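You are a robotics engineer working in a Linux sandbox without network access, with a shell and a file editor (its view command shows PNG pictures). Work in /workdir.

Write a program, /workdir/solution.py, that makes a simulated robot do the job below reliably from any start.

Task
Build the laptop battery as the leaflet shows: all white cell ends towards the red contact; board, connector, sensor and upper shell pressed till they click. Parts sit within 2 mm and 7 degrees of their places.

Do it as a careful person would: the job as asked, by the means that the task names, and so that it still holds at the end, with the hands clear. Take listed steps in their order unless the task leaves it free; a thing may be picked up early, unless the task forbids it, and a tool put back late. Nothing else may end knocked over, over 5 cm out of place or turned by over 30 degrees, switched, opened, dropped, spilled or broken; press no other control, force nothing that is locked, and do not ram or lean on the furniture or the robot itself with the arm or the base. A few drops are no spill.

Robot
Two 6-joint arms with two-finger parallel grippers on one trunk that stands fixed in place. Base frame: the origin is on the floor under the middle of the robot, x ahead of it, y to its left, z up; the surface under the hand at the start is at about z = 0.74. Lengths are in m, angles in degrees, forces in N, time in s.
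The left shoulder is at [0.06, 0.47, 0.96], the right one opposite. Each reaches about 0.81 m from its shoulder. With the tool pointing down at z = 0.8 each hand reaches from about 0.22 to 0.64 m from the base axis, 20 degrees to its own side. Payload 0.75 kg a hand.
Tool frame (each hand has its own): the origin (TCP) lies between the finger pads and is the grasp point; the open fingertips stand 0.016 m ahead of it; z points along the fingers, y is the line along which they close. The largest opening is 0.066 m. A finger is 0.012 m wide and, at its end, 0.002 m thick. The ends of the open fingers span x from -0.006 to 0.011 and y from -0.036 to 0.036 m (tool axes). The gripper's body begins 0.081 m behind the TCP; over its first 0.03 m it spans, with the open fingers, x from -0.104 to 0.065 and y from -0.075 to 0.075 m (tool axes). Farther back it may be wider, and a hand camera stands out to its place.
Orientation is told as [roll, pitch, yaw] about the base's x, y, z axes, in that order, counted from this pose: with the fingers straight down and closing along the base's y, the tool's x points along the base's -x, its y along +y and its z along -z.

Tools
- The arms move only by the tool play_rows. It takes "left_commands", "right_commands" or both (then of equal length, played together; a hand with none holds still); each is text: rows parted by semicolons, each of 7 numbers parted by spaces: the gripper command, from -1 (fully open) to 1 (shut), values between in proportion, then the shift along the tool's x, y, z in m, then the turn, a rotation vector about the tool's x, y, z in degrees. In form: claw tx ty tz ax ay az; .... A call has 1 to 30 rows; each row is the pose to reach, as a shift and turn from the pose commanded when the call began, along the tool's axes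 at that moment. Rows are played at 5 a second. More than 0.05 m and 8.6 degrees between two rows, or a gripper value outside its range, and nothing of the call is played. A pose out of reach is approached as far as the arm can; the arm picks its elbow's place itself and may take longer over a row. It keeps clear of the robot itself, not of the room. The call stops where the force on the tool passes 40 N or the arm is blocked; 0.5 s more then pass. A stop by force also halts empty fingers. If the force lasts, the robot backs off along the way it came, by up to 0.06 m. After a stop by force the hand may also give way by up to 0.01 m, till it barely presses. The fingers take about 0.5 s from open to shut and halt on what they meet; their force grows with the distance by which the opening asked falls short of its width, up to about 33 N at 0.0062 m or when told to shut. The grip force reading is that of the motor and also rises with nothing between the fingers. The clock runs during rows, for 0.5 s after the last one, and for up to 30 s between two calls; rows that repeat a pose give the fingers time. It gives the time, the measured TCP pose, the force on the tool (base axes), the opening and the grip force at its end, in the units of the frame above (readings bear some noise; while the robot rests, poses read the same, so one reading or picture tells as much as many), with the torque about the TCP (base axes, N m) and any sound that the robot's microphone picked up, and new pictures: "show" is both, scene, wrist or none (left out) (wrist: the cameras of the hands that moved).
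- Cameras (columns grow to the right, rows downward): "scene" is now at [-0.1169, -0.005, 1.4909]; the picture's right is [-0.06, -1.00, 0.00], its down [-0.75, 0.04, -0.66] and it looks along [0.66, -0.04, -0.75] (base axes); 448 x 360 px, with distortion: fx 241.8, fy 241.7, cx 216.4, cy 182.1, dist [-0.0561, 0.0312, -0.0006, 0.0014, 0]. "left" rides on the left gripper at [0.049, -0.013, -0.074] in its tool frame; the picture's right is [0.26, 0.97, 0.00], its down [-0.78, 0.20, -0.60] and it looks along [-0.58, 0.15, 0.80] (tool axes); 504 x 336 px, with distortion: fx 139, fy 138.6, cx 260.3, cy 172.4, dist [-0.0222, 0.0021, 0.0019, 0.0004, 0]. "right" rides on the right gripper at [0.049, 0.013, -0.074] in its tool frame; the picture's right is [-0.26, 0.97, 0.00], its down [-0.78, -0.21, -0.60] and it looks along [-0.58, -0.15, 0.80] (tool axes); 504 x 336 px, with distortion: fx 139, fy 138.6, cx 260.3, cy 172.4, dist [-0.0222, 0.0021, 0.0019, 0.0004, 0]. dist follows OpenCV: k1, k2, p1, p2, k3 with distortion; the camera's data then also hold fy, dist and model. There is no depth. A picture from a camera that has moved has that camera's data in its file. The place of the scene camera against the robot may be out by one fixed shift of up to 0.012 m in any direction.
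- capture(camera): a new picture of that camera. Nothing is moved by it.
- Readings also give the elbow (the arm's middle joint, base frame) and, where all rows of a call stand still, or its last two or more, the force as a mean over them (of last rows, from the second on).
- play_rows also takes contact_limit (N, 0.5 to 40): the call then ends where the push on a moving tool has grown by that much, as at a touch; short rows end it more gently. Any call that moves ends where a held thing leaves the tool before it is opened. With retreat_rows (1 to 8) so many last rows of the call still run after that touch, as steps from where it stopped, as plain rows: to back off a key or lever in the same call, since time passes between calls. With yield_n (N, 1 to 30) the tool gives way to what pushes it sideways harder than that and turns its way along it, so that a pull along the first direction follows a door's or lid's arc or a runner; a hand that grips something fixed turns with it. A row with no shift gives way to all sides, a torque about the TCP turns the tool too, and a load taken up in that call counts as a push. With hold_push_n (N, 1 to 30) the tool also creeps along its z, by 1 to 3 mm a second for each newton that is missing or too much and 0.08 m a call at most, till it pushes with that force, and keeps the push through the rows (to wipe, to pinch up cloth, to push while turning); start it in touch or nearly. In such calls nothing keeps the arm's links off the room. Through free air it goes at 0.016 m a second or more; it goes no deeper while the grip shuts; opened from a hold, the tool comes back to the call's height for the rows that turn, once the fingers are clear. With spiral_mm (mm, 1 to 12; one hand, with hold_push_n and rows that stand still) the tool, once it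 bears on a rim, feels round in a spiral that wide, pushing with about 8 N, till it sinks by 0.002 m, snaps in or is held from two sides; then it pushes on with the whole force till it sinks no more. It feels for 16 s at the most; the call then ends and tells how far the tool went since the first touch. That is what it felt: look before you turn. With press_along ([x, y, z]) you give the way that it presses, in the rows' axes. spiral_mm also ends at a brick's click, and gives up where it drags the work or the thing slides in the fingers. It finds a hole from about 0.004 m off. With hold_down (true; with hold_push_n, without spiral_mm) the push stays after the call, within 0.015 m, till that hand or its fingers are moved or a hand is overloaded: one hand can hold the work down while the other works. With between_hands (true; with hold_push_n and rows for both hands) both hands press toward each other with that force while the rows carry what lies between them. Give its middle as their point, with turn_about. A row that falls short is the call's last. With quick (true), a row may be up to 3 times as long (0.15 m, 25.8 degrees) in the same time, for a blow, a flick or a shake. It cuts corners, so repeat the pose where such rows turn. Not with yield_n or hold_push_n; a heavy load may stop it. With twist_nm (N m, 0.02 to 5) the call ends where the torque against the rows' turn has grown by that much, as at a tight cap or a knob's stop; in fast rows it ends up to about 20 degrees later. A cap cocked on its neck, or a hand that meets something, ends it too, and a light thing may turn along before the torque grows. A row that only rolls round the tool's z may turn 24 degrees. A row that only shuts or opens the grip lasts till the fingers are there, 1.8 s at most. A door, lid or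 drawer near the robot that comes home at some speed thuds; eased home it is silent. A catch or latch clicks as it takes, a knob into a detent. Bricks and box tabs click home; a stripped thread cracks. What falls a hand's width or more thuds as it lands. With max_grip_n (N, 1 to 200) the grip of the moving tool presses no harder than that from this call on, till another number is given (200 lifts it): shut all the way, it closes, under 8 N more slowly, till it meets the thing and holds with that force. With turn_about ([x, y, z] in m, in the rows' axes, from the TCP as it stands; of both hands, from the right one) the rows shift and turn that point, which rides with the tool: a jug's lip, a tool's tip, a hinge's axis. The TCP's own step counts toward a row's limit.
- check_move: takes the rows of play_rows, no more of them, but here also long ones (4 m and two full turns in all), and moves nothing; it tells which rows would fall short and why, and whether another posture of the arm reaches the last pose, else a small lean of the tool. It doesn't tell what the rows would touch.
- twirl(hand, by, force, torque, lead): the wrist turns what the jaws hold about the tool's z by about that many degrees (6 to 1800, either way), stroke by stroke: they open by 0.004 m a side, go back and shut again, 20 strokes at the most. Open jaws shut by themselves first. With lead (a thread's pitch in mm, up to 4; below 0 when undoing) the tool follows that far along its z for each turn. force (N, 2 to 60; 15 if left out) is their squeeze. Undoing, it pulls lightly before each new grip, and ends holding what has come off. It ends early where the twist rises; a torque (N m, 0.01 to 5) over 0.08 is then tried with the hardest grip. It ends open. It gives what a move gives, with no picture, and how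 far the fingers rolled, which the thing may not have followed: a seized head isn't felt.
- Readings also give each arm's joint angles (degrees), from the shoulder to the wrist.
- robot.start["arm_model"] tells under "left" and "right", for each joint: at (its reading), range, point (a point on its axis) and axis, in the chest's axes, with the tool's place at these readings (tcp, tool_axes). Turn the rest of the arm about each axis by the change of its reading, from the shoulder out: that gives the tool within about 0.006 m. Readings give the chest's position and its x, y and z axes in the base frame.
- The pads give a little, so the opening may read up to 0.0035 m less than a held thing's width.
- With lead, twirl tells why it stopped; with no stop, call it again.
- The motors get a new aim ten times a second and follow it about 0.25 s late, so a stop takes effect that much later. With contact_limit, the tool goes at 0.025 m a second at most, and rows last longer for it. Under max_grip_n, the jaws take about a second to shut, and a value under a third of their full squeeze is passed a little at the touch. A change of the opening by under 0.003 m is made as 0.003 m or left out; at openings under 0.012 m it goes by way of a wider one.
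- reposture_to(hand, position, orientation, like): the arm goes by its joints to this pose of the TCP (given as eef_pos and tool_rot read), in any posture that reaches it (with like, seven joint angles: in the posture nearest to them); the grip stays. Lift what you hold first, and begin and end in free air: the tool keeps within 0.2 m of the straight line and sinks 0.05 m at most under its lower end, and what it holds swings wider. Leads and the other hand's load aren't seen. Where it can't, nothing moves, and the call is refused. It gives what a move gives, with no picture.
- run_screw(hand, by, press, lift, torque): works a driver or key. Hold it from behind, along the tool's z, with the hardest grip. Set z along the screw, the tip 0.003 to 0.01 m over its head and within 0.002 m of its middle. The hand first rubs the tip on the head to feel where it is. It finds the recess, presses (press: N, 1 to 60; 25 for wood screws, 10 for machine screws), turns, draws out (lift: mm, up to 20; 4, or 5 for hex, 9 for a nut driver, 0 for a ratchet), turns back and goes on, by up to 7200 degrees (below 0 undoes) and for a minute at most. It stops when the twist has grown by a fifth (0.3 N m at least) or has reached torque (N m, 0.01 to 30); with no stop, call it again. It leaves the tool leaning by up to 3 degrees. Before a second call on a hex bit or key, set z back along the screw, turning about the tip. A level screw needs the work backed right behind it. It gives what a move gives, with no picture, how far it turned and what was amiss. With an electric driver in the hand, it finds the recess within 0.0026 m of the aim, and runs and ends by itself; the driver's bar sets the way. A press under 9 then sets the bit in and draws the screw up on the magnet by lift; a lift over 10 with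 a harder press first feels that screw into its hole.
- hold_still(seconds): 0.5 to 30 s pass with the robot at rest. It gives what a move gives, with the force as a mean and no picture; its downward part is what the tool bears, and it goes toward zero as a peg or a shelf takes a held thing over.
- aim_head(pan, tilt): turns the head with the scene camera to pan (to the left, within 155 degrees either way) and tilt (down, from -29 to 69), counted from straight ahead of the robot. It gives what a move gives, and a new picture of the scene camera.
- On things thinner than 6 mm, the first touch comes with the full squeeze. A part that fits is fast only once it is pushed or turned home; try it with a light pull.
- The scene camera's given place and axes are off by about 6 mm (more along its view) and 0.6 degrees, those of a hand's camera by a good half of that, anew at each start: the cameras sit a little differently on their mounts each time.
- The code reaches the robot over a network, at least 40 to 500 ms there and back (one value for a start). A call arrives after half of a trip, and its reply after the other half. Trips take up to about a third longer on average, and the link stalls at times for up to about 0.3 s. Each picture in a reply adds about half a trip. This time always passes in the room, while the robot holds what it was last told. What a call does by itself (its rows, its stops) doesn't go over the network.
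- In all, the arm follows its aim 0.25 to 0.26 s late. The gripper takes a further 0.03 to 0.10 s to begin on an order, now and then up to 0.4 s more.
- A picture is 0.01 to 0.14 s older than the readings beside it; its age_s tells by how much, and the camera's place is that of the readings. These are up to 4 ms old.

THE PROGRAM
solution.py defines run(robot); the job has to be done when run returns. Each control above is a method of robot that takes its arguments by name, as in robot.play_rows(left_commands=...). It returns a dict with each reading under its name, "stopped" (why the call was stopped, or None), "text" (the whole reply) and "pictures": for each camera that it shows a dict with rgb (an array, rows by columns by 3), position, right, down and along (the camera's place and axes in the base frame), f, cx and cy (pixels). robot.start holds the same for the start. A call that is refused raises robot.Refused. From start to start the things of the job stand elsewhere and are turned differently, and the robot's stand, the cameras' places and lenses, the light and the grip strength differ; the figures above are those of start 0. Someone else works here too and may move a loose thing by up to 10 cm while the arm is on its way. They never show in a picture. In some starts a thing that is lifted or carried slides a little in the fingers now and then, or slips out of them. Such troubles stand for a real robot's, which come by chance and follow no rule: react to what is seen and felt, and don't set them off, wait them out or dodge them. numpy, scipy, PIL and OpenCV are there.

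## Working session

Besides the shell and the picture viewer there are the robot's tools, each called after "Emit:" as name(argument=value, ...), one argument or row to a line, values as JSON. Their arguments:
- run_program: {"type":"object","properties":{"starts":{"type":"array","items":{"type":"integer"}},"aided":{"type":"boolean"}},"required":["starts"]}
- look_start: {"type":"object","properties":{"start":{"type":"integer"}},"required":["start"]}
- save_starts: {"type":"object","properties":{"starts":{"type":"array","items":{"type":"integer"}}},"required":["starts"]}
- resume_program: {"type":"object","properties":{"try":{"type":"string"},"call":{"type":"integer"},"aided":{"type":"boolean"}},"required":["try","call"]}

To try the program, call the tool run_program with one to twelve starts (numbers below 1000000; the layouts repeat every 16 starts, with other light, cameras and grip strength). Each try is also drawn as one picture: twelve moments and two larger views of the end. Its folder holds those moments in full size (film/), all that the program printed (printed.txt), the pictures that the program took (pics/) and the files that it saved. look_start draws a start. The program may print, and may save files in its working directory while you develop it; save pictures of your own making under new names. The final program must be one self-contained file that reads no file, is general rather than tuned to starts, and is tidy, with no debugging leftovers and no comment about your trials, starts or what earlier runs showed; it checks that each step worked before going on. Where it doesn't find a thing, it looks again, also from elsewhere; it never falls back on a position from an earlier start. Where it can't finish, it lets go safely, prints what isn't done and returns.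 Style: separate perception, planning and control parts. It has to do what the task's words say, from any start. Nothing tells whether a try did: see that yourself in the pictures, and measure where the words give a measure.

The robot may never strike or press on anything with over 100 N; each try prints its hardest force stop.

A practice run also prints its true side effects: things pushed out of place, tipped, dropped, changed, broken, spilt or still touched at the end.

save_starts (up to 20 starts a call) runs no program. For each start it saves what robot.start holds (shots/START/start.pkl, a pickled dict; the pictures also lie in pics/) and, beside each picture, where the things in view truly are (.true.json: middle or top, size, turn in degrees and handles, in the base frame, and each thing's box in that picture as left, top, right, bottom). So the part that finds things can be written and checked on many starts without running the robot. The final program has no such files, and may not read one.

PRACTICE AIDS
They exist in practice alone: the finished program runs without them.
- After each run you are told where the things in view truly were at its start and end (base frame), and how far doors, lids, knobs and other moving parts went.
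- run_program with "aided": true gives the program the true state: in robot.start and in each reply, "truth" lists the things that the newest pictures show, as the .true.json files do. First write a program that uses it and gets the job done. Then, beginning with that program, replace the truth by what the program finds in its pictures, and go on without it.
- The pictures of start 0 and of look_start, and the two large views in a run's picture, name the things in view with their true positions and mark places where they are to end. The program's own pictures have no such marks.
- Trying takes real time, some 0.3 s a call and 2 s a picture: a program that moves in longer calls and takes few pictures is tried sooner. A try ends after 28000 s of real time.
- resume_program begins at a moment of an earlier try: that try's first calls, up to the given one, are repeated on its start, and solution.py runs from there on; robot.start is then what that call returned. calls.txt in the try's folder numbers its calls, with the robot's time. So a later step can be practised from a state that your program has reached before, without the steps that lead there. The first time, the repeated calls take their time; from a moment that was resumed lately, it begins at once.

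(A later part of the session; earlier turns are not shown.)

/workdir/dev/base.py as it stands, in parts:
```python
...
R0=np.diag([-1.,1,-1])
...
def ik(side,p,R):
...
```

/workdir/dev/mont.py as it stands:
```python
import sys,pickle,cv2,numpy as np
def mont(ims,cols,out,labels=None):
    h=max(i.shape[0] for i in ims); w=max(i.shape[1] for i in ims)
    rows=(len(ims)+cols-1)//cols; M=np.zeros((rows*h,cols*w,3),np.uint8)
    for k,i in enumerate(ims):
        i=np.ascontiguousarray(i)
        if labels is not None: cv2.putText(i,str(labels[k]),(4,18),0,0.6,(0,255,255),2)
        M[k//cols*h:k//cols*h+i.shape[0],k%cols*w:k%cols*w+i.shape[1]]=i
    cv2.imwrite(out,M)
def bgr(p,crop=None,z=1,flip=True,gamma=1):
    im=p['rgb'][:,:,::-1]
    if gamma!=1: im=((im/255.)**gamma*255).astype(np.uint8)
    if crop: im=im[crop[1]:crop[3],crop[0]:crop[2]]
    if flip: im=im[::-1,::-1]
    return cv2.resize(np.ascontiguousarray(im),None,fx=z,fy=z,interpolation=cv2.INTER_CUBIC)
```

```bash
cd /workdir; grep -v -E '^(left_|chest|head|right_(joint|elbow|finger|wrist_t))' runs/006_start2/printed.txt | sed 's/gap.*q /q /' | cut -c1-260
```

```text
 left t 2.4 p [ 302.1  348.9 1029. ] err [ 2.1 -1.1 -1. ] rot [-0.8 -0.1  0.1] F [ 8.1 -3.9  2.7] q [ 26.5 -16.    0.  112.9   0.2  83.6  26.3] 
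shell0 right t 6.0 p [ 498.4 -195.   786.5] err [-1.6  0.   1.5] rot [-0.1  0.4 -0. ] F [-7.2 -5.1  4.1] q [ 37.8  36.2   0.   95.4 -28.8  32.   60.2] 
shell1 right t 7.5 p [ 501.  -149.8  786.6] err [1.  0.2 1.6] rot [0.1 0.1 0.3] F [-8.8 -8.   3.5] q [ 41.8  40.5   0.   86.7 -27.7  36.8  61.5] 
shell2 right t 9.1 p [ 500.1 -100.2  787.2] err [ 0.1 -0.2  2.2] rot [ 0.  -0.   0.3] F [ -8.8 -10.4   2.5] q [ 46.1  46.1   0.   75.4 -26.   43.6  62.4] 
shell3 right t 10.6 p [500.7 -50.5 785.6] err [ 0.7 -0.5  0.6] rot [ 0. -0.  0.] F [-11.3 -13.8   2.5] q [ 49.7  53.6   0.   60.6 -24.2  51.6  62.5] 
shell4 right t 12.2 p [499.7  11.6 785.7] err [-0.3  1.6  0.7] rot [-0.2 -0.   0.1] F [-14.1 -18.6   2.9] q [ 53.6  69.5   0.   28.6 -21.5  68.   59.1] 
shell5 right t 19.5 p [453.2  50.6 784.4] err [-1.8  0.6 -0.6] rot [-0.1  0.1 -0.1] F [-13.9 -14.8   3. ] q [ 46.9  61.2   0.   47.2  25.7  51.8 -55.6] 
shell6 right t 21.1 p [454.3 -33.6 769.3] err [ -0.7  -3.6 -15.7] rot [-0.9  1.1 -0.2] F [13.4 10.3 -6.6] q [ 40.5  50.5   0.   71.9  33.4  43.6 -70.8] 
shell7 right t 22.6 p [453.9 -92.4 774.1] err [ -1.1  -2.4 -10.9] rot [-0.6  1.  -0.1] F [11.5  6.9 -7. ] q [ 35.2  43.9   0.   84.6  38.5  41.1 -81.7] 
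shell8 right t 24.1 p [ 453.  -150.9  775.9] err [-2.  -0.9 -9.1] rot [-0.6  1.1  0. ] F [11.8  5.6 -6.2] q [ 29.1  39.    0.   94.2  42.3  40.5 -91.9] 
shell9 right t 32.8 p [ 452.1 -230.6  776.6] err [-2.9 -0.6 -8.4] rot [-0.5  1.3 -0.2] F [12.7 10.  -5.9] q [ 39.4  47.3   0.   75.6 -19.2  75.7 137.1] 
shell10 right t 34.3 p [ 454.1 -179.5  786.5] err [-0.9  0.5  1.5] rot [0.1 0.2 0.3] F [-11.1 -11.    1.5] q [ 43.5  52.    0.   63.7 -17.9  82.4 138.4] 
shell11 right t 37.8 p [ 443.8 -168.   787.7] err [3.8 2.  2.7] rot [ 0.2 -0.2  0.1] F [2.1 0.9 4. ] q [ 38.2  39.6   0.   83.9   0.1  56.1 168. ] 
shell12 right t 39.4 p [ 439.4 -100.2  785.3] err [-0.6 -0.2  0.3] rot [-0.2  0.1  0.5] F [-11.9 -10.    1.4] q [ 44.3  47.6   0.   68.8   0.   63.8 173.8] 
press13 right t 46.7 p [ 442.6 -241.4  781.6] err [-2.4 -1.4  1.6] rot [ 0.   0.1 -0.2] F [-8.8 -4.6  2.7] q [30.8 34.   0.  96.3  0.1 49.8 30.9] 
z0.770 right t 48.1 p [ 443.7 -240.8  772.9] err [-1.3 -0.8  2.9] rot [ 0.1 -0.  -0.2] F [-6.7 -3.4  4.7] q [30.8 35.1  0.  96.2  0.2 48.6 30.8] 
z0.766 right t 49.3 p [ 443.7 -240.9  768.1] err [-1.3 -0.9  2.1] rot [ 0.1 -0.  -0.2] F [-5.4 -3.8  3.9] q [30.8 35.8  0.  96.2  0.2 48.  30.8] 
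z0.762 right t 50.5 p [ 443.5 -240.7  763.9] err [-1.5 -0.7  1.9] rot [ 0.1  0.1 -0.2] F [-5.7 -4.5  4. ] q [30.8 36.3  0.  96.1  0.2 47.6 30.8] 
z0.758 right t 51.6 p [ 443.6 -240.7  760.5] err [-1.4 -0.7  2.5] rot [ 0.1  0.1 -0.2] F [-6.4 -4.1  3.7] q [30.8 36.8  0.  96.1  0.2 47.1 30.8] 
z0.754 right t 52.8 p [ 443.7 -240.7  756.9] err [-1.3 -0.7  2.9] rot [ 0.1  0.1 -0.1] F [-8.  -4.4  7.9] q [30.8 37.3  0.  96.1  0.2 46.7 30.8] 
z0.750 right t 54.0 p [ 443.9 -240.7  756.8] err [-1.1 -0.7  6.8] rot [ 0.1  0.1 -0.1] F [-11.3  -7.8  14.3] q [30.8 37.3  0.  96.1  0.2 46.7 30.7] 
press14 right t 54.0 p [ 443.9 -240.7  756.8] err [-1.1 -0.7  6.8] rot [ 0.1  0.1 -0.1] F [-11.3  -7.8  14.3] q [30.8 37.3  0.  96.1  0.2 46.7 30.7] 
z0.746 right t 55.4 p [ 444.  -240.7  756.7] err [-1.  -0.7 10.7] rot [ 0.1  0.  -0. ] F [-15.7  -9.6  23.8] q [30.8 37.3  0.  96.   0.2 46.7 30.7] 
z0.742 right t 56.5 p [ 444.1 -240.6  756.7] err [-0.9 -0.6 14.7] rot [ 0.1  0.  -0. ] F [-19.  -12.6  30.4] q [30.8 37.4  0.  96.   0.2 46.7 30.6] 
z0.738 right t 57.5 p [ 444.6 -239.7  756.7] err [-0.4  0.3 18.7] rot [ 0.1 -0.2  0.6] F [-11.3  -7.8  24. ] q [30.9 37.4  0.  95.9  0.  46.5 30.3] stopped in row 2 (right hand): the force on the tool passed its limit at 41 N (the readings are from after the s
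t: 57.5
right_eef_pos: [0.4446, -0.2397, 0.7567]
right_tool_rot: [0.1, -0.2, 0.6]
right_wrist_force: [-11.3, -7.8, 24.0]
right joints allow a turn about the tool's z of: [140.0, -200.0]
stops so far: 1, the hardest at 41 N
stopped in row 2 (right hand): the force on the tool passed its limit at 41 N (the readings are from after the stop); the commanded pose is now the measured one
up right t 58.9 p [ 439.9 -242.3  789.5] err [-5.1 -2.3  9.5] rot [-0.5  1.   0.1] F [ 2.1  1.3 -7.4] q [30.9 33.2  0.  95.9  0.1 52.1 30.7] 
cl right t 60.3 p [ 443.3 -240.9  787.2] err [-1.7 -0.9 57.2] rot [-0.   0.1  0.1] F [ 1.7  0.5 -2.1] q [30.8 33.5  0.  95.9  0.1 50.8 30.6] stopped in row 1 (right hand): the force on the tool changed by as much as was asked; the commanded pose now lies on th
t: 60.3
right_eef_pos: [0.4433, -0.2409, 0.7872]
right_tool_rot: [0.0, 0.1, 0.1]
right_wrist_force: [1.7, 0.5, -2.1]
right joints allow a turn about the tool's z of: [140.0, -200.0]
stops so far: 1, the hardest at 41 N
stopped in row 1 (right hand): the force on the tool changed by as much as was asked; the commanded pose now lies on the row's line, as far along as the tool got
stay right t 61.5 p [ 443.3 -240.9  787.3] err [-1.7 -0.9 57.3] rot [-0.   0.2  0.1] F [ 2.   1.6 -2.8] q [30.8 33.5  0.  95.9  0.1 50.8 30.6] 
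up right t 62.9 p [ 440.7 -242.8  830.2] err [-4.3 -2.8 50.2] rot [-0.6  1.1  0.1] F [ 1.6  0.3 -7.2] q [30.8 28.8  0.  94.4  0.1 58.1 30.6] 
repost right t 63.8 p [ 443.7 -240.5  798.7] err [-1.3 -0.5 -1.3] rot [-0.1  0.3  0.1] F [1.8 1.5 4.1] q [30.8 32.4  0.  95.3  0.2 52.7 30.6] 
t: 63.8
right_eef_pos: [0.4437, -0.2405, 0.7987]
right_tool_rot: [-0.1, 0.3, 0.1]
right_wrist_force: [1.8, 1.5, 4.1]
stops so far: 1, the hardest at 41 N
ax0 right t 64.6 p [ 443.4 -240.7  797.1] err [-2.6 -0.7 -2.9] rot [-0.1  0.5  0.1] F [-1.5  0.3  3.3] q [30.8 32.5  0.  95.3  0.2 52.7 30.6] 
ax0 right t 65.4 p [ 443.  -240.9  796. ] err [-4.  -0.9 -4. ] rot [-0.2  0.6  0.1] F [-4.1 -2.1  3.4] q [30.8 32.7  0.  95.3  0.2 52.7 30.6] 
ax0 right t 66.2 p [ 442.9 -240.9  795.5] err [-5.1 -0.9 -4.5] rot [-0.2  0.6  0.1] F [-5.9 -3.6  2.5] q [30.8 32.8  0.  95.3  0.2 52.7 30.5] 
ax0 right t 67.0 p [ 443.1 -241.8  794.2] err [-5.9 -1.8 -5.8] rot [-0.3  0.8  0.2] F [-8.6 -4.2  1.9] q [30.7 32.9  0.  95.3  0.2 52.7 30.4] 
ax0 right t 67.8 p [ 444.2 -242.6  794.5] err [-5.8 -2.6 -5.5] rot [-0.3  0.7  0.1] F [-9.2 -5.2  2.2] q [30.6 33.   0.  95.1  0.2 52.7 30.3] 
ax0 right t 68.6 p [ 445.6 -242.   794.4] err [-5.4 -2.  -5.6] rot [-0.3  0.7  0.2] F [-9.9 -5.   1.9] q [30.5 33.2  0.  94.8  0.2 52.8 30.2] 
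ax0 right t 69.4 p [ 446.  -241.9  794.7] err [-4.  -1.9 -5.3] rot [-0.3  0.7  0.2] F [-3.2 -1.8  3.3] q [30.5 33.2  0.  94.7  0.2 52.9 30.2] 
ax0 right t 70.2 p [ 446.  -241.9  794.6] err [-3.  -1.9 -5.4] rot [-0.3  0.7  0.2] F [-0.4 -0.2  2.9] q [30.5 33.2  0.  94.7  0.2 52.9 30.2] 
ax0 right t 71.0 p [ 445.9 -242.   794.5] err [-2.1 -2.  -5.5] rot [-0.3  0.7  0.2] F [3.  2.5 1. ] q [30.5 33.2  0.  94.7  0.2 52.9 30.2] 
ax0 right t 71.8 p [ 445.1 -242.8  793.6] err [-1.9 -2.8 -6.4] rot [-0.3  0.8  0.2] F [5.1 2.4 0.8] q [30.5 33.2  0.  94.9  0.2 52.8 30.2] 
ax0 right t 72.6 p [ 444.3 -243.2  793.1] err [-1.7 -3.2 -6.9] rot [-0.4  0.9  0.2] F [7.4 2.6 0.3] q [30.5 33.2  0.  95.   0.2 52.8 30.2] 
ax0 right t 73.4 p [ 443.3 -243.5  792. ] err [-1.7 -3.5 -8. ] rot [-0.4  1.   0.2] F [6.4 3.6 0.5] q [30.5 33.2  0.  95.3  0.2 52.6 30.2] 
ax0 right t 74.2 p [ 442.2 -243.2  791.5] err [-1.8 -3.2 -8.5] rot [-0.5  1.1  0.1] F [ 6.7  4.4 -0.4] q [30.6 33.2  0.  95.4  0.2 52.6 30.3] 
ax0 right t 75.0 p [ 440.6 -243.4  790.5] err [-2.4 -3.4 -9.5] rot [-0.6  1.2  0.1] F [ 7.5  5.3 -0.8] q [30.7 33.2  0.  95.7  0.2 52.5 30.4] 
ax0 right t 75.8 p [ 440.4 -243.5  790.3] err [-3.6 -3.5 -9.7] rot [-0.5  1.2  0.1] F [ 7.3  3.4 -1.5] q [30.7 33.2  0.  95.8  0.2 52.4 30.4] 
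ax0 right t 76.6 p [ 440.4 -243.5  790.3] err [-4.6 -3.5 -9.7] rot [-0.5  1.2  0.1] F [-1.1 -0.3 -0.9] q [30.7 33.2  0.  95.8  0.2 52.4 30.4] 
ax1 right t 77.4 p [ 440.4 -243.4  790.3] err [-4.6 -4.4 -9.7] rot [-0.5  1.2  0.1] F [ 0.1  0.  -2.4] q [30.7 33.2  0.  95.8  0.2 52.4 30.4] 
ax1 right t 78.2 p [ 440.3 -243.1  790.4] err [-4.7 -5.1 -9.6] rot [-0.5  1.2  0.1] F [-2.9 -2.1 -1.3] q [30.8 33.2  0.  95.7  0.2 52.4 30.5] 
ax1 right t 79.0 p [ 440.2 -242.6  790.5] err [-4.8 -5.6 -9.5] rot [-0.5  1.2  0.1] F [-4.  -2.4 -0.3] q [30.8 33.2  0.  95.7  0.2 52.4 30.5] 
ax1 right t 79.8 p [ 439.8 -241.3  790.8] err [-5.2 -5.3 -9.2] rot [-0.5  1.1  0.1] F [-6.2 -3.4 -0.3] q [31.  33.2  0.  95.7  0.2 52.4 30.7] 
ax1 right t 80.7 p [ 439.9 -239.5  791.6] err [-5.1 -4.5 -8.4] rot [-0.5  1.1  0. ] F [-8.5 -5.  -0.3] q [31.2 33.2  0.  95.5  0.2 52.6 31.1] 
ax1 right t 81.4 p [ 441.  -238.2  793.3] err [-4.  -4.2 -6.7] rot [-0.5  0.9  0. ] F [-7.7 -5.4  1.9] q [31.3 33.2  0.  95.   0.  52.9 31.2] 
ax1 right t 82.3 p [ 441.1 -238.1  793.4] err [-3.9 -3.1 -6.6] rot [-0.5  0.9  0. ] F [-3.3 -2.9  2.3] q [31.3 33.2  0.  95.   0.  52.9 31.2] 
ax1 right t 83.1 p [ 441.1 -238.1  793.4] err [-3.9 -2.1 -6.6] rot [-0.5  0.9  0. ] F [-3.8 -2.1  1. ] q [31.3 33.2  0.  95.   0.  52.9 31.2] 
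ax1 right t 83.8 p [ 441.1 -238.1  793.4] err [-3.9 -1.1 -6.6] rot [-0.6  0.9  0. ] F [ 1.9  1.4 -0.5] q [31.3 33.2  0.  95.   0.  52.9 31.2] 
ax1 right t 84.6 p [ 441.1 -238.1  793.3] err [-3.9 -0.1 -6.7] rot [-0.6  0.9  0. ] F [0.5 1.6 1. ] q [31.3 33.2  0.  95.   0.  52.9 31.2] 
ax1 right t 85.4 p [ 441.8 -239.1  793.2] err [-3.2 -0.1 -6.8] rot [-0.5  0.9  0. ] F [4.5 3.  0.3] q [31.2 33.2  0.  95.   0.  52.9 31.1] 
ax1 right t 86.2 p [ 442.2 -240.2  793.2] err [-2.8 -0.2 -6.8] rot [-0.6  0.9  0. ] F [4.3 2.8 0.2] q [31.  33.2  0.  95.   0.  52.9 31. ] 
ax1 right t 87.0 p [ 441.4 -241.2  792.5] err [-3.6 -0.2 -7.5] rot [-0.6  1.   0. ] F [5.7 3.7 0.3] q [31.  33.2  0.  95.2  0.  52.9 30.9] 
ax1 right t 87.8 p [ 441.2 -242.1  792. ] err [-3.8 -0.1 -8. ] rot [-0.7  1.1  0. ] F [ 5.9  4.3 -1.9] q [30.9 33.2  0.  95.3  0.  52.9 30.8] 
ax1 right t 88.6 p [ 441.2 -242.3  791.9] err [-3.8 -1.3 -8.1] rot [-0.7  1.1  0. ] F [ 0.9  1.  -1.1] q [30.8 33.2  0.  95.3  0.  52.9 30.8] 
ax1 right t 89.4 p [ 441.2 -242.3  792. ] err [-3.8 -2.3 -8. ] rot [-0.7  1.1  0. ] F [ 2.2  0.4 -1.1] q [30.8 33.2  0.  95.3  0.  52.9 30.8] 
ax2 right t 90.2 p [ 441.2 -242.3  792. ] err [-3.8 -2.3 -9. ] rot [-0.7  1.1  0. ] F [ 1.5  1.5 -0.4] q [30.8 33.2  0.  95.3  0.  52.9 30.8] 
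ax2 right t 90.9 p [ 441.2 -242.3  792. ] err [ -3.8  -2.3 -10. ] rot [-0.7  1.1  0. ] F [ 5.1  3.7 -1.7] q [30.8 33.2  0.  95.4  0.  52.9 30.8] 
ax2 right t 91.7 p [ 440.9 -242.5  792. ] err [ -4.1  -2.5 -11. ] rot [-0.7  1.2  0. ] F [ 3.3  1.3 -2.2] q [30.8 33.2  0.  95.4  0.  52.9 30.8] 
ax2 right t 92.5 p [ 440.6 -242.8  792.2] err [ -4.4  -2.8 -11.8] rot [-0.8  1.3  0. ] F [ 3.8  1.9 -4.1] q [30.8 33.1  0.  95.4  0.  53.  30.8] 
ax2 right t 93.3 p [ 440.2 -243.   792.3] err [ -4.8  -3.  -12.7] rot [-0.9  1.4  0. ] F [ 2.7  1.  -3.8] q [30.8 33.1  0.  95.4  0.  53.2 30.8] 
ax2 right t 94.2 p [ 439.7 -243.2  792.4] err [ -5.3  -3.2 -13.6] rot [-1.   1.5  0. ] F [ 2.5  2.  -5.7] q [30.8 33.1  0.  95.4  0.  53.4 30.8] 
ax2 right t 95.0 p [ 439.7 -243.2  792.5] err [ -5.3  -3.2 -12.5] rot [-1.   1.5  0. ] F [ 5.9  2.4 -3.6] q [30.8 33.1  0.  95.4  0.  53.4 30.8] 
ax2 right t 95.7 p [ 439.7 -243.2  792.6] err [ -5.3  -3.2 -11.4] rot [-1.   1.5  0. ] F [ 0.4  0.7 -2.9] q [30.8 33.1  0.  95.4  0.  53.4 30.8] 
ax2 right t 96.5 p [ 439.8 -243.2  792.7] err [ -5.2  -3.2 -10.3] rot [-0.9  1.5  0. ] F [ 4.4  2.6 -1.6] q [30.8 33.1  0.  95.4  0.  53.4 30.8] 
ax2 right t 97.3 p [ 440.5 -242.8  792.8] err [-4.5 -2.8 -9.2] rot [-0.8  1.3  0. ] F [ 2.8  1.7 -1.1] q [30.8 33.1  0.  95.4  0.  53.1 30.8] 
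ax2 right t 98.1 p [ 440.7 -242.7  792.8] err [-4.3 -2.7 -8.2] rot [-0.8  1.2  0. ] F [-1.  -1.1  1. ] q [30.8 33.1  0.  95.4  0.  53.1 30.8] 
ax2 right t 98.9 p [ 441.4 -242.5  793. ] err [-3.6 -2.5 -7. ] rot [-0.7  1.1  0. ] F [0.4 0.4 0.4] q [30.8 33.1  0.  95.4  0.  52.9 30.8] 
ax2 right t 99.7 p [ 441.7 -242.3  793. ] err [-3.3 -2.3 -6. ] rot [-0.6  1.   0. ] F [ 0.8 -0.3  0.6] q [30.8 33.1  0.  95.4  0.  52.8 30.8] 
ax2 right t 100.5 p [ 441.9 -242.1  792.7] err [-3.1 -2.1 -5.3] rot [-0.6  0.8  0. ] F [1.2 0.7 2.7] q [30.8 33.1  0.  95.4  0.  52.6 30.8] 
ax2 right t 101.5 p [ 441.9 -242.1  792.6] err [-3.1 -2.1 -6.4] rot [-0.6  0.8  0. ] F [-0.1 -0.5  1.4] q [30.8 33.1  0.  95.4  0.  52.6 30.8] 
ax2 right t 102.2 p [ 441.9 -242.2  792.6] err [-3.1 -2.2 -7.4] rot [-0.6  0.8  0. ] F [-0.5 -1.2  0.3] q [30.9 33.1  0.  95.4  0.  52.6 30.8] 
grip15 left t 108.4 p [356.7 200.7 930.2] err [-3.3  0.7  0.2] rot [-0.6  0.1  0.1] F [-6.8  1.3  2.3] q [  17.8    9.1    0.   127.8   80.3   57.3 -129.1] 
grip16 left t 108.4 p [356.7 200.7 930.2] err [-3.3  0.7  0.2] rot [-0.6  0.1  0.1] F [-6.8  1.3  2.3] q [  17.8    9.1    0.   127.8   80.3   57.3 -129.1] 
grip17 left t 108.4 p [356.7 200.7 930.2] err [-3.3  0.7  0.2] rot [-0.6  0.1  0.1] F [-6.8  1.3  2.3] q [  17.8    9.1    0.   127.8   80.3   57.3 -129.1] 
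```

```bash
cd /workdir; python3 - <<'E'
import sys,re; sys.path.insert(0,'dev')
from base import *
from mont import *
prev=None
for l in open('runs/006_start2/printed.txt'):
    m=re.match(r'(\S+) right t (\S+) p \[(.*?)\] err \[(.*?)\] rot \[(.*?)\] F \[(.*?)\].*q \[(.*?)\]',l)
    if not m or not re.match('ax|z0|press|repost',m[1]): continue
    p,e,w,F,q=[np.array(m[i].split(),float) for i in (3,4,5,6,7)]
    qc=ik('right',(p-e)/1000,R0); qm=ik('right',p/1000,Rot.from_rotvec(w,degrees=True).as_matrix()@R0)
    k=[0,1,3,4,5,6]
    if prev is not None: print(m[1],'cmd-meas',np.round((qc-qm)[k],2),'dq',np.round((qm-prev)[k],2),F)
    prev=qm
D=pickle.load(open('runs/006_start2/D.pkl','rb'))
mont([bgr(D[k][1]['pictures']['left'],crop=(120,90,400,300),z=2.2,gamma=0.6) for k in (15,16,17)],3,'v/a.png',(15,16,17))
mont([bgr(D[k][1]['pictures']['right'],crop=(60,0,460,180),z=2,gamma=0.65) for k in (0,2,4,5,8,9,11,14)],2,'v/b.png',(0,2,4,5,8,9,11,14))
E
```

```text
z0.770 cmd-meas [ 0.04  0.6  -0.46 -0.11 -0.09 -0.08] dq [-0.02  1.18 -0.12  0.05 -1.19 -0.05] [-6.7 -3.4  4.7]
z0.766 cmd-meas [ 0.05  0.51 -0.48 -0.12  0.03 -0.07] dq [-0.01  0.59  0.05  0.   -0.64 -0.01] [-5.4 -3.8  3.9]
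z0.762 cmd-meas [ 0.04  0.45 -0.43 -0.19 -0.06 -0.03] dq [ 0.01  0.56 -0.05  0.07 -0.43 -0.04] [-5.7 -4.5  4. ]
z0.758 cmd-meas [ 0.05  0.52 -0.41 -0.19 -0.15 -0.03] dq [-0.01  0.45 -0.02  0.   -0.43 -0.01] [-6.4 -4.1  3.7]
z0.754 cmd-meas [ 0.05  0.56 -0.39 -0.19 -0.21  0.08] dq [-0.01  0.47 -0.03  0.   -0.45 -0.11] [-8.  -4.4  7.9]
z0.750 cmd-meas [ 0.07  1.04 -0.36 -0.19 -0.72  0.1 ] dq [-0.01  0.04 -0.05 -0.    0.01 -0.01] [-11.3  -7.8  14.3]
press14 cmd-meas [ 0.07  1.04 -0.36 -0.19 -0.72  0.1 ] dq [0. 0. 0. 0. 0. 0.] [-11.3  -7.8  14.3]
z0.746 cmd-meas [ 0.05  1.59 -0.45 -0.12 -1.08  0.13] dq [ 0.02 -0.02  0.06 -0.07 -0.13 -0.04] [-15.7  -9.6  23.8]
z0.742 cmd-meas [ 0.05  2.1  -0.45 -0.12 -1.59  0.13] dq [ 0.    0.02 -0.04 -0.    0.02  0.  ] [-19.  -12.6  30.4]
z0.738 cmd-meas [-0.07  2.59 -0.42  0.02 -1.95  0.52] dq [ 0.11  0.04 -0.08 -0.14 -0.13 -0.39] [-11.3  -7.8  24. ]
repost cmd-meas [-0.   -0.11 -0.12 -0.09 -0.09  0.15] dq [-0.07 -5.04 -0.66  0.11  6.22  0.37] [1.8 1.5 4.1]
ax0 cmd-meas [-0.02 -0.2  -0.33 -0.21  0.04  0.21] dq [-0.05  0.22 -0.03  0.13 -0.02 -0.13] [-1.5  0.3  3.3]
ax0 cmd-meas [-0.1  -0.2  -0.59 -0.17  0.17  0.1 ] dq [ 0.02  0.13  0.02 -0.04 -0.01  0.05] [-4.1 -2.1  3.4]
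ax0 cmd-meas [-0.17 -0.12 -0.87 -0.17  0.36  0.03] dq [ 0.01  0.05  0.04  0.   -0.08  0.01] [-5.9 -3.6  2.5]
ax0 cmd-meas [-0.12 -0.21 -1.   -0.19  0.37  0.2 ] dq [-0.12  0.22 -0.11  0.02  0.11 -0.23] [-8.6 -4.2  1.9]
ax0 cmd-meas [-0.05 -0.08 -1.17 -0.12  0.5   0.13] dq [-0.14 -0.   -0.07 -0.07 -0.01  0.  ] [-9.2 -5.2  2.2]
ax0 cmd-meas [-0.09 -0.19 -0.99 -0.12  0.43  0.19] dq [-0.02  0.24 -0.42 -0.    0.19 -0.12] [-9.9 -5.   1.9]
ax0 cmd-meas [-0.01 -0.34 -0.63 -0.12  0.22  0.27] dq [-0.01  0.02 -0.12 -0.    0.09 -0.01] [-3.2 -1.8  3.3]
ax0 cmd-meas [ 0.06 -0.48 -0.39 -0.12  0.11  0.33] dq [ 0.    0.01  0.    0.   -0.01 -0.  ] [-0.4 -0.2  2.9]
ax0 cmd-meas [ 0.13 -0.6  -0.18 -0.12  0.03  0.4 ] dq [-0.   -0.01  0.04 -0.   -0.03 -0.  ] [3.  2.5 1. ]
ax0 cmd-meas [ 0.25 -0.72 -0.18 -0.18  0.06  0.56] dq [-0.06 -0.01  0.24  0.06 -0.14 -0.1 ] [5.1 2.4 0.8]
ax0 cmd-meas [ 0.29 -0.85 -0.07 -0.14 -0.06  0.58] dq [ 0.02 -0.    0.13 -0.04  0.01  0.05] [7.4 2.6 0.3]
ax0 cmd-meas [ 0.35 -1.   -0.05 -0.2  -0.02  0.67] dq [ 0.01  0.02  0.22  0.06 -0.16 -0.03] [6.4 3.6 0.5]
ax0 cmd-meas [ 0.29 -1.14  0.09 -0.16 -0.15  0.49] dq [ 0.12  0.01  0.1  -0.04  0.02  0.24] [ 6.7  4.4 -0.4]
ax0 cmd-meas [ 0.26 -1.24  0.03 -0.12 -0.13  0.44] dq [ 0.1  -0.03  0.3  -0.04 -0.14  0.12] [ 7.5  5.3 -0.8]
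ax0 cmd-meas [ 0.23 -1.08 -0.33 -0.23  0.12  0.47] dq [-0.04 -0.04  0.12  0.11 -0.13 -0.1 ] [ 7.3  3.4 -1.5]
ax0 cmd-meas [ 0.17 -0.95 -0.57 -0.23  0.23  0.41] dq [0. 0. 0. 0. 0. 0.] [-1.1 -0.3 -0.9]
ax1 cmd-meas [ 0.26 -0.88 -0.7  -0.23  0.29  0.51] dq [ 0.01  0.01 -0.01  0.    0.01  0.01] [ 0.1  0.  -2.4]
ax1 cmd-meas [ 0.33 -0.8  -0.82 -0.23  0.33  0.58] dq [ 0.04 -0.   -0.02  0.    0.02  0.04] [-2.9 -2.1 -1.3]
ax1 cmd-meas [ 0.38 -0.74 -0.92 -0.23  0.37  0.62] dq [ 0.06  0.01 -0.05  0.    0.04  0.06] [-4.  -2.4 -0.3]
ax1 cmd-meas [ 0.3  -0.63 -1.05 -0.17  0.48  0.5 ] dq [ 0.19 -0.03 -0.01 -0.06 -0.04  0.23] [-6.2 -3.4 -0.3]
ax1 cmd-meas [ 0.22 -0.6  -0.9  -0.18  0.3   0.33] dq [ 0.19  0.05 -0.3   0.01  0.25  0.29] [-8.5 -5.  -0.3]
ax1 cmd-meas [ 0.21 -0.47 -0.72 -0.05  0.17  0.24] dq [ 0.12 -0.05 -0.32 -0.13  0.2   0.19] [-7.7 -5.4  1.9]
ax1 cmd-meas [ 0.1  -0.56 -0.54 -0.05  0.07  0.13] dq [ 0.    0.01 -0.04  0.    0.03  0.  ] [-3.3 -2.9  2.3]
ax1 cmd-meas [-0.01 -0.64 -0.39 -0.05 -0.    0.02] dq [0. 0. 0. 0. 0. 0.] [-3.8 -2.1  1. ]
ax1 cmd-meas [-0.16 -0.74 -0.19  0.06 -0.15 -0.19] dq [ 0.04  0.03 -0.05 -0.11  0.08  0.1 ] [ 1.9  1.4 -0.5]
ax1 cmd-meas [-0.27 -0.83 -0.05  0.06 -0.2  -0.3 ] dq [ 0.    0.01  0.   -0.   -0.01  0.  ] [0.5 1.6 1. ]
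ax1 cmd-meas [-0.18 -0.91  0.07 -0.05 -0.19 -0.15] dq [-0.19 -0.    0.03  0.1  -0.08 -0.26] [4.5 3.  0.3]
ax1 cmd-meas [-0.18 -0.98  0.2   0.06 -0.3  -0.22] dq [-0.11 -0.01  0.01 -0.11  0.05 -0.04] [4.3 2.8 0.2]
ax1 cmd-meas [-0.21 -1.    0.08  0.   -0.24 -0.22] dq [-0.08 -0.05  0.27  0.06 -0.13 -0.12] [5.7 3.7 0.3]
ax1 cmd-meas [-0.25 -1.12  0.16  0.05 -0.35 -0.28] dq [-0.07  0.04  0.05 -0.05  0.05 -0.04] [ 5.9  4.3 -1.9]
ax1 cmd-meas [-0.12 -1.04 -0.01  0.05 -0.26 -0.15] dq [-0.02 -0.    0.03 -0.   -0.03 -0.02] [ 0.9  1.  -1.1]
ax1 cmd-meas [-0.01 -0.95 -0.15  0.05 -0.2  -0.04] dq [ 0.   -0.01 -0.    0.    0.01 -0.  ] [ 2.2  0.4 -1.1]
ax2 cmd-meas [-0.01 -1.06 -0.18  0.05 -0.06 -0.04] dq [0. 0. 0. 0. 0. 0.] [ 1.5  1.5 -0.4]
ax2 cmd-meas [-0.01 -1.18 -0.2   0.05  0.08 -0.04] dq [0. 0. 0. 0. 0. 0.] [ 5.1  3.7 -1.7]
ax2 cmd-meas [ 0.01 -1.28 -0.25 -0.02  0.14  0.02] dq [-0.03 -0.01  0.02  0.06  0.08 -0.06] [ 3.3  1.3 -2.2]
ax2 cmd-meas [ 0.01 -1.38 -0.25  0.03  0.11 -0.01] dq [ 0.   -0.01 -0.02 -0.04  0.17  0.03] [ 3.8  1.9 -4.1]
ax2 cmd-meas [-0.01 -1.49 -0.27  0.07  0.1  -0.05] dq [ 0.02 -0.01 -0.01 -0.04  0.15  0.05] [ 2.7  1.  -3.8]
ax2 cmd-meas [-0.04 -1.59 -0.31  0.11  0.09 -0.1 ] dq [ 0.03 -0.02  0.01 -0.04  0.14  0.05] [ 2.5  2.  -5.7]
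ax2 cmd-meas [-0.04 -1.46 -0.28  0.11 -0.06 -0.1 ] dq [ 0.   -0.01 -0.    0.    0.01 -0.  ] [ 5.9  2.4 -3.6]
ax2 cmd-meas [-0.04 -1.34 -0.25  0.11 -0.21 -0.1 ] dq [ 0.   -0.01 -0.    0.    0.01 -0.  ] [ 0.4  0.7 -2.9]
ax2 cmd-meas [ 0.01 -1.2  -0.25  0.   -0.31  0.01] dq [-0.04 -0.03  0.02  0.11 -0.05 -0.11] [ 4.4  2.6 -1.6]
ax2 cmd-meas [ 0.   -1.07 -0.21  0.03 -0.24 -0.01] dq [ 0.01 -0.01 -0.01 -0.02 -0.2   0.02] [ 2.8  1.7 -1.1]
ax2 cmd-meas [-0.02 -0.95 -0.2   0.09 -0.29 -0.07] dq [ 0.02 -0.01  0.02 -0.06 -0.1   0.06] [-1.  -1.1  1. ]
ax2 cmd-meas [ 0.02 -0.84 -0.11  0.05 -0.35 -0.01] dq [-0.04  0.01 -0.07  0.04 -0.08 -0.07] [0.4 0.4 0.4]
ax2 cmd-meas [ 0.04 -0.71 -0.12  0.   -0.34  0.03] dq [-0.01 -0.02  0.03  0.04 -0.15 -0.04] [ 0.8 -0.3  0.6]
ax2 cmd-meas [-0.02 -0.58 -0.19  0.13 -0.22 -0.1 ] dq [ 0.05 -0.01  0.1  -0.13 -0.25  0.13] [1.2 0.7 2.7]
ax2 cmd-meas [-0.02 -0.71 -0.22  0.13 -0.07 -0.1 ] dq [ 0.    0.01  0.   -0.   -0.01  0.  ] [-0.1 -0.5  1.4]
ax2 cmd-meas [-0.01 -0.81 -0.26  0.13  0.08 -0.09] dq [-0.01 -0.01  0.01 -0.   -0.01 -0.01] [-0.5 -1.2  0.3]
```

View /workdir/v/a.png

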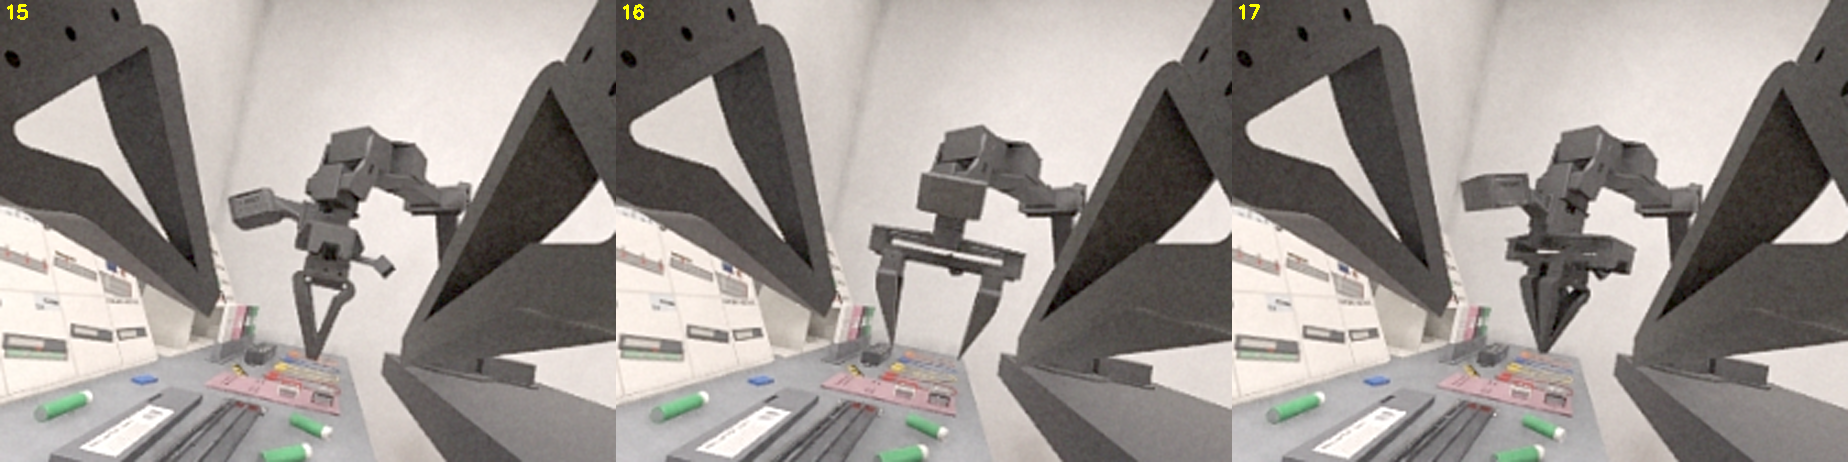

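View /workdir/v/b.png

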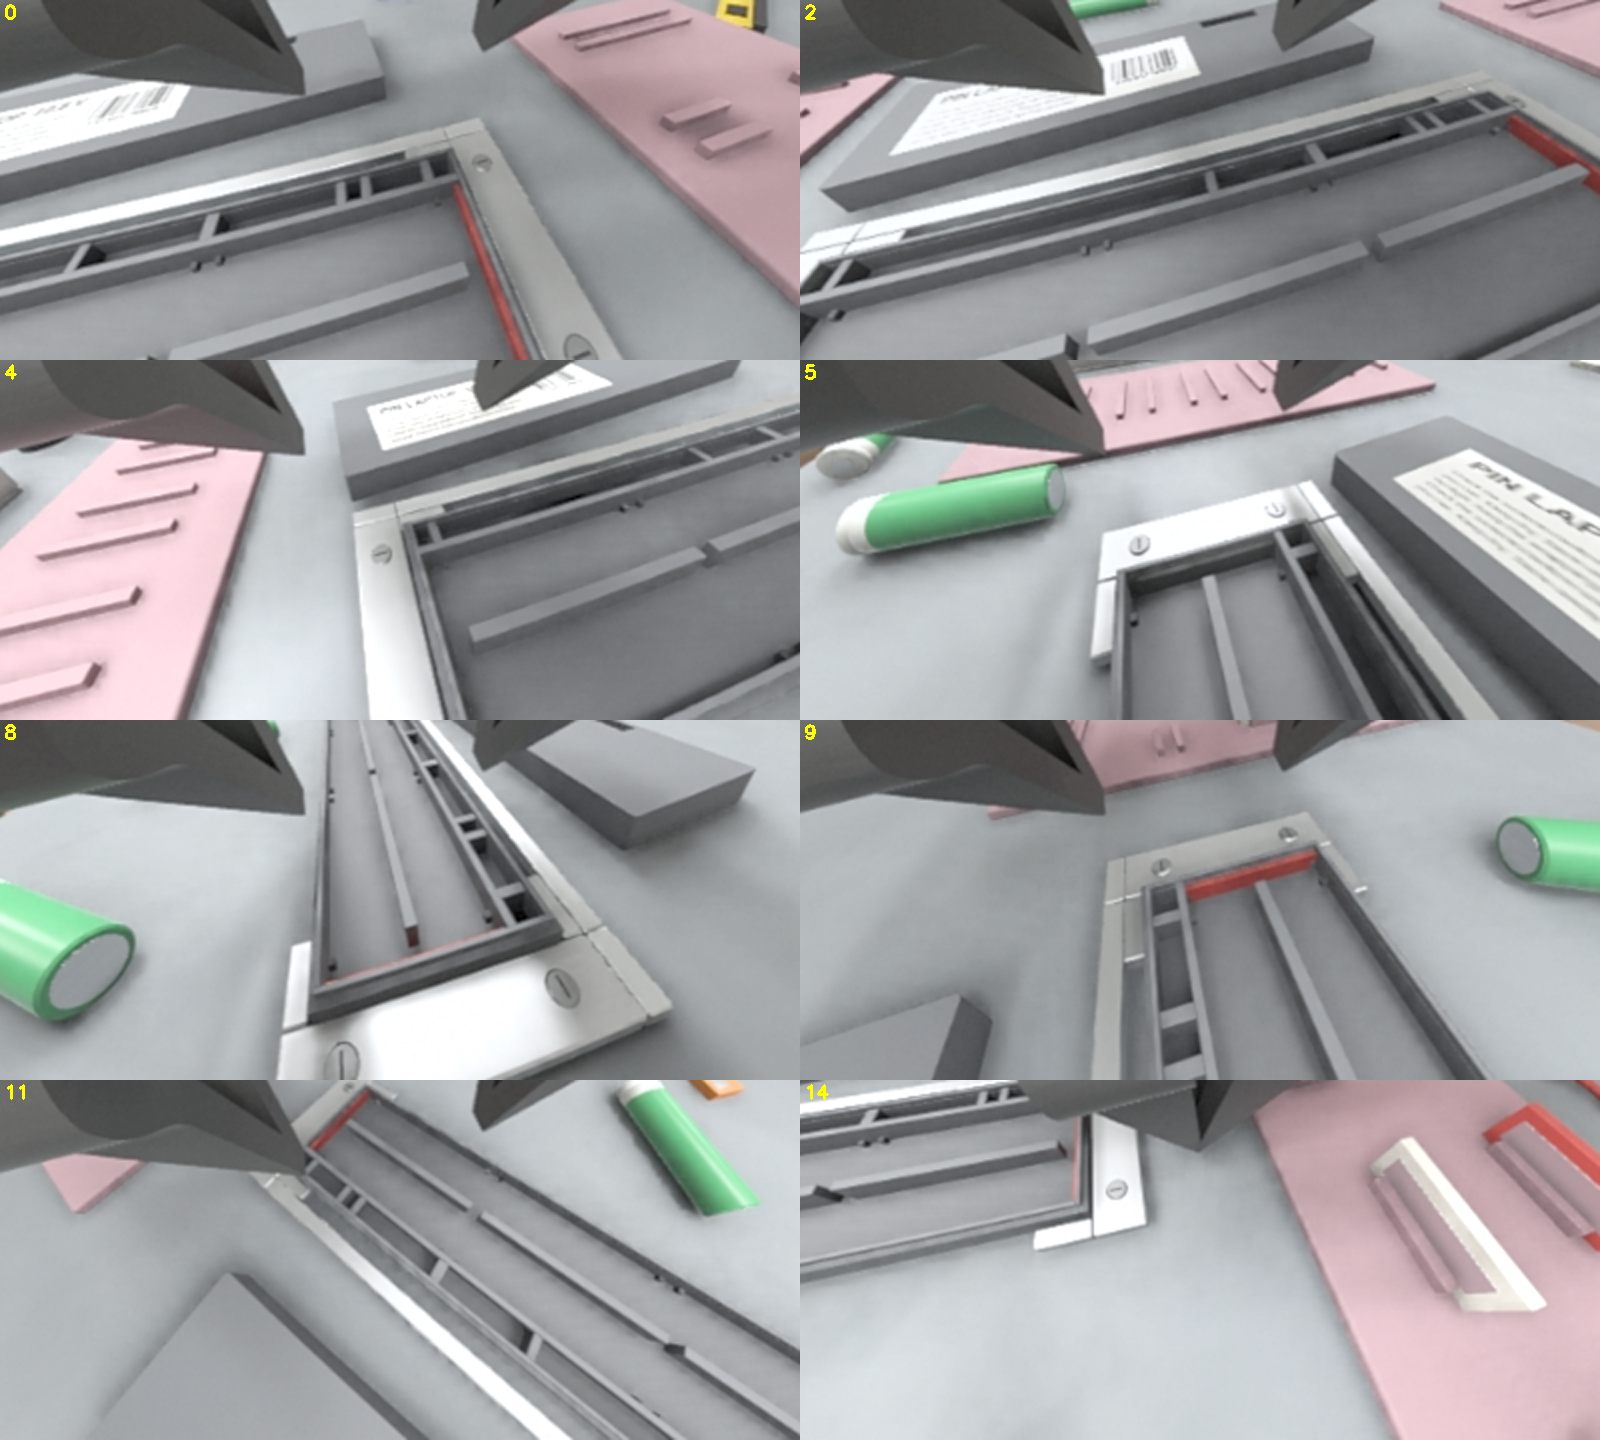

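```bash
cd /workdir; cat >> dev/mont.py <<'E'
def zoom(p,crop,z,gamma=0.6,grid=10):
    im=bgr(p,crop,z,False,gamma)
    for x in range((crop[0]//grid+1)*grid,crop[2],grid):
        X=int((x-crop[0]+.5)*z); cv2.line(im,(X,0),(X,6),(0,0,255),1); cv2.putText(im,str(x),(X-12,18),0,0.4,(0,0,255),1)
    for y in range((crop[1]//grid+1)*grid,crop[3],grid):
        Y=int((y-crop[1]+.5)*z); cv2.line(im,(0,Y),(6,Y),(0,0,255),1); cv2.putText(im,str(y),(8,Y+4),0,0.4,(0,0,255),1)
    return im
E
python3 - <<'E'
import sys; sys.path.insert(0,'dev')
from mont import *
D=pickle.load(open('runs/006_start2/D.pkl','rb'))
P=lambda k:D[k][1]['pictures']['right']
mont([zoom(P(8),(120,0,330,130),7.5,0.5)],1,'v/a.png')
mont([zoom(P(0),(150,0,400,130),6.5,0.5)],1,'v/b.png')
mont([zoom(P(5),(150,0,330,130),8,0.5)],1,'v/c.png')
E
```

```text
(no output)
```

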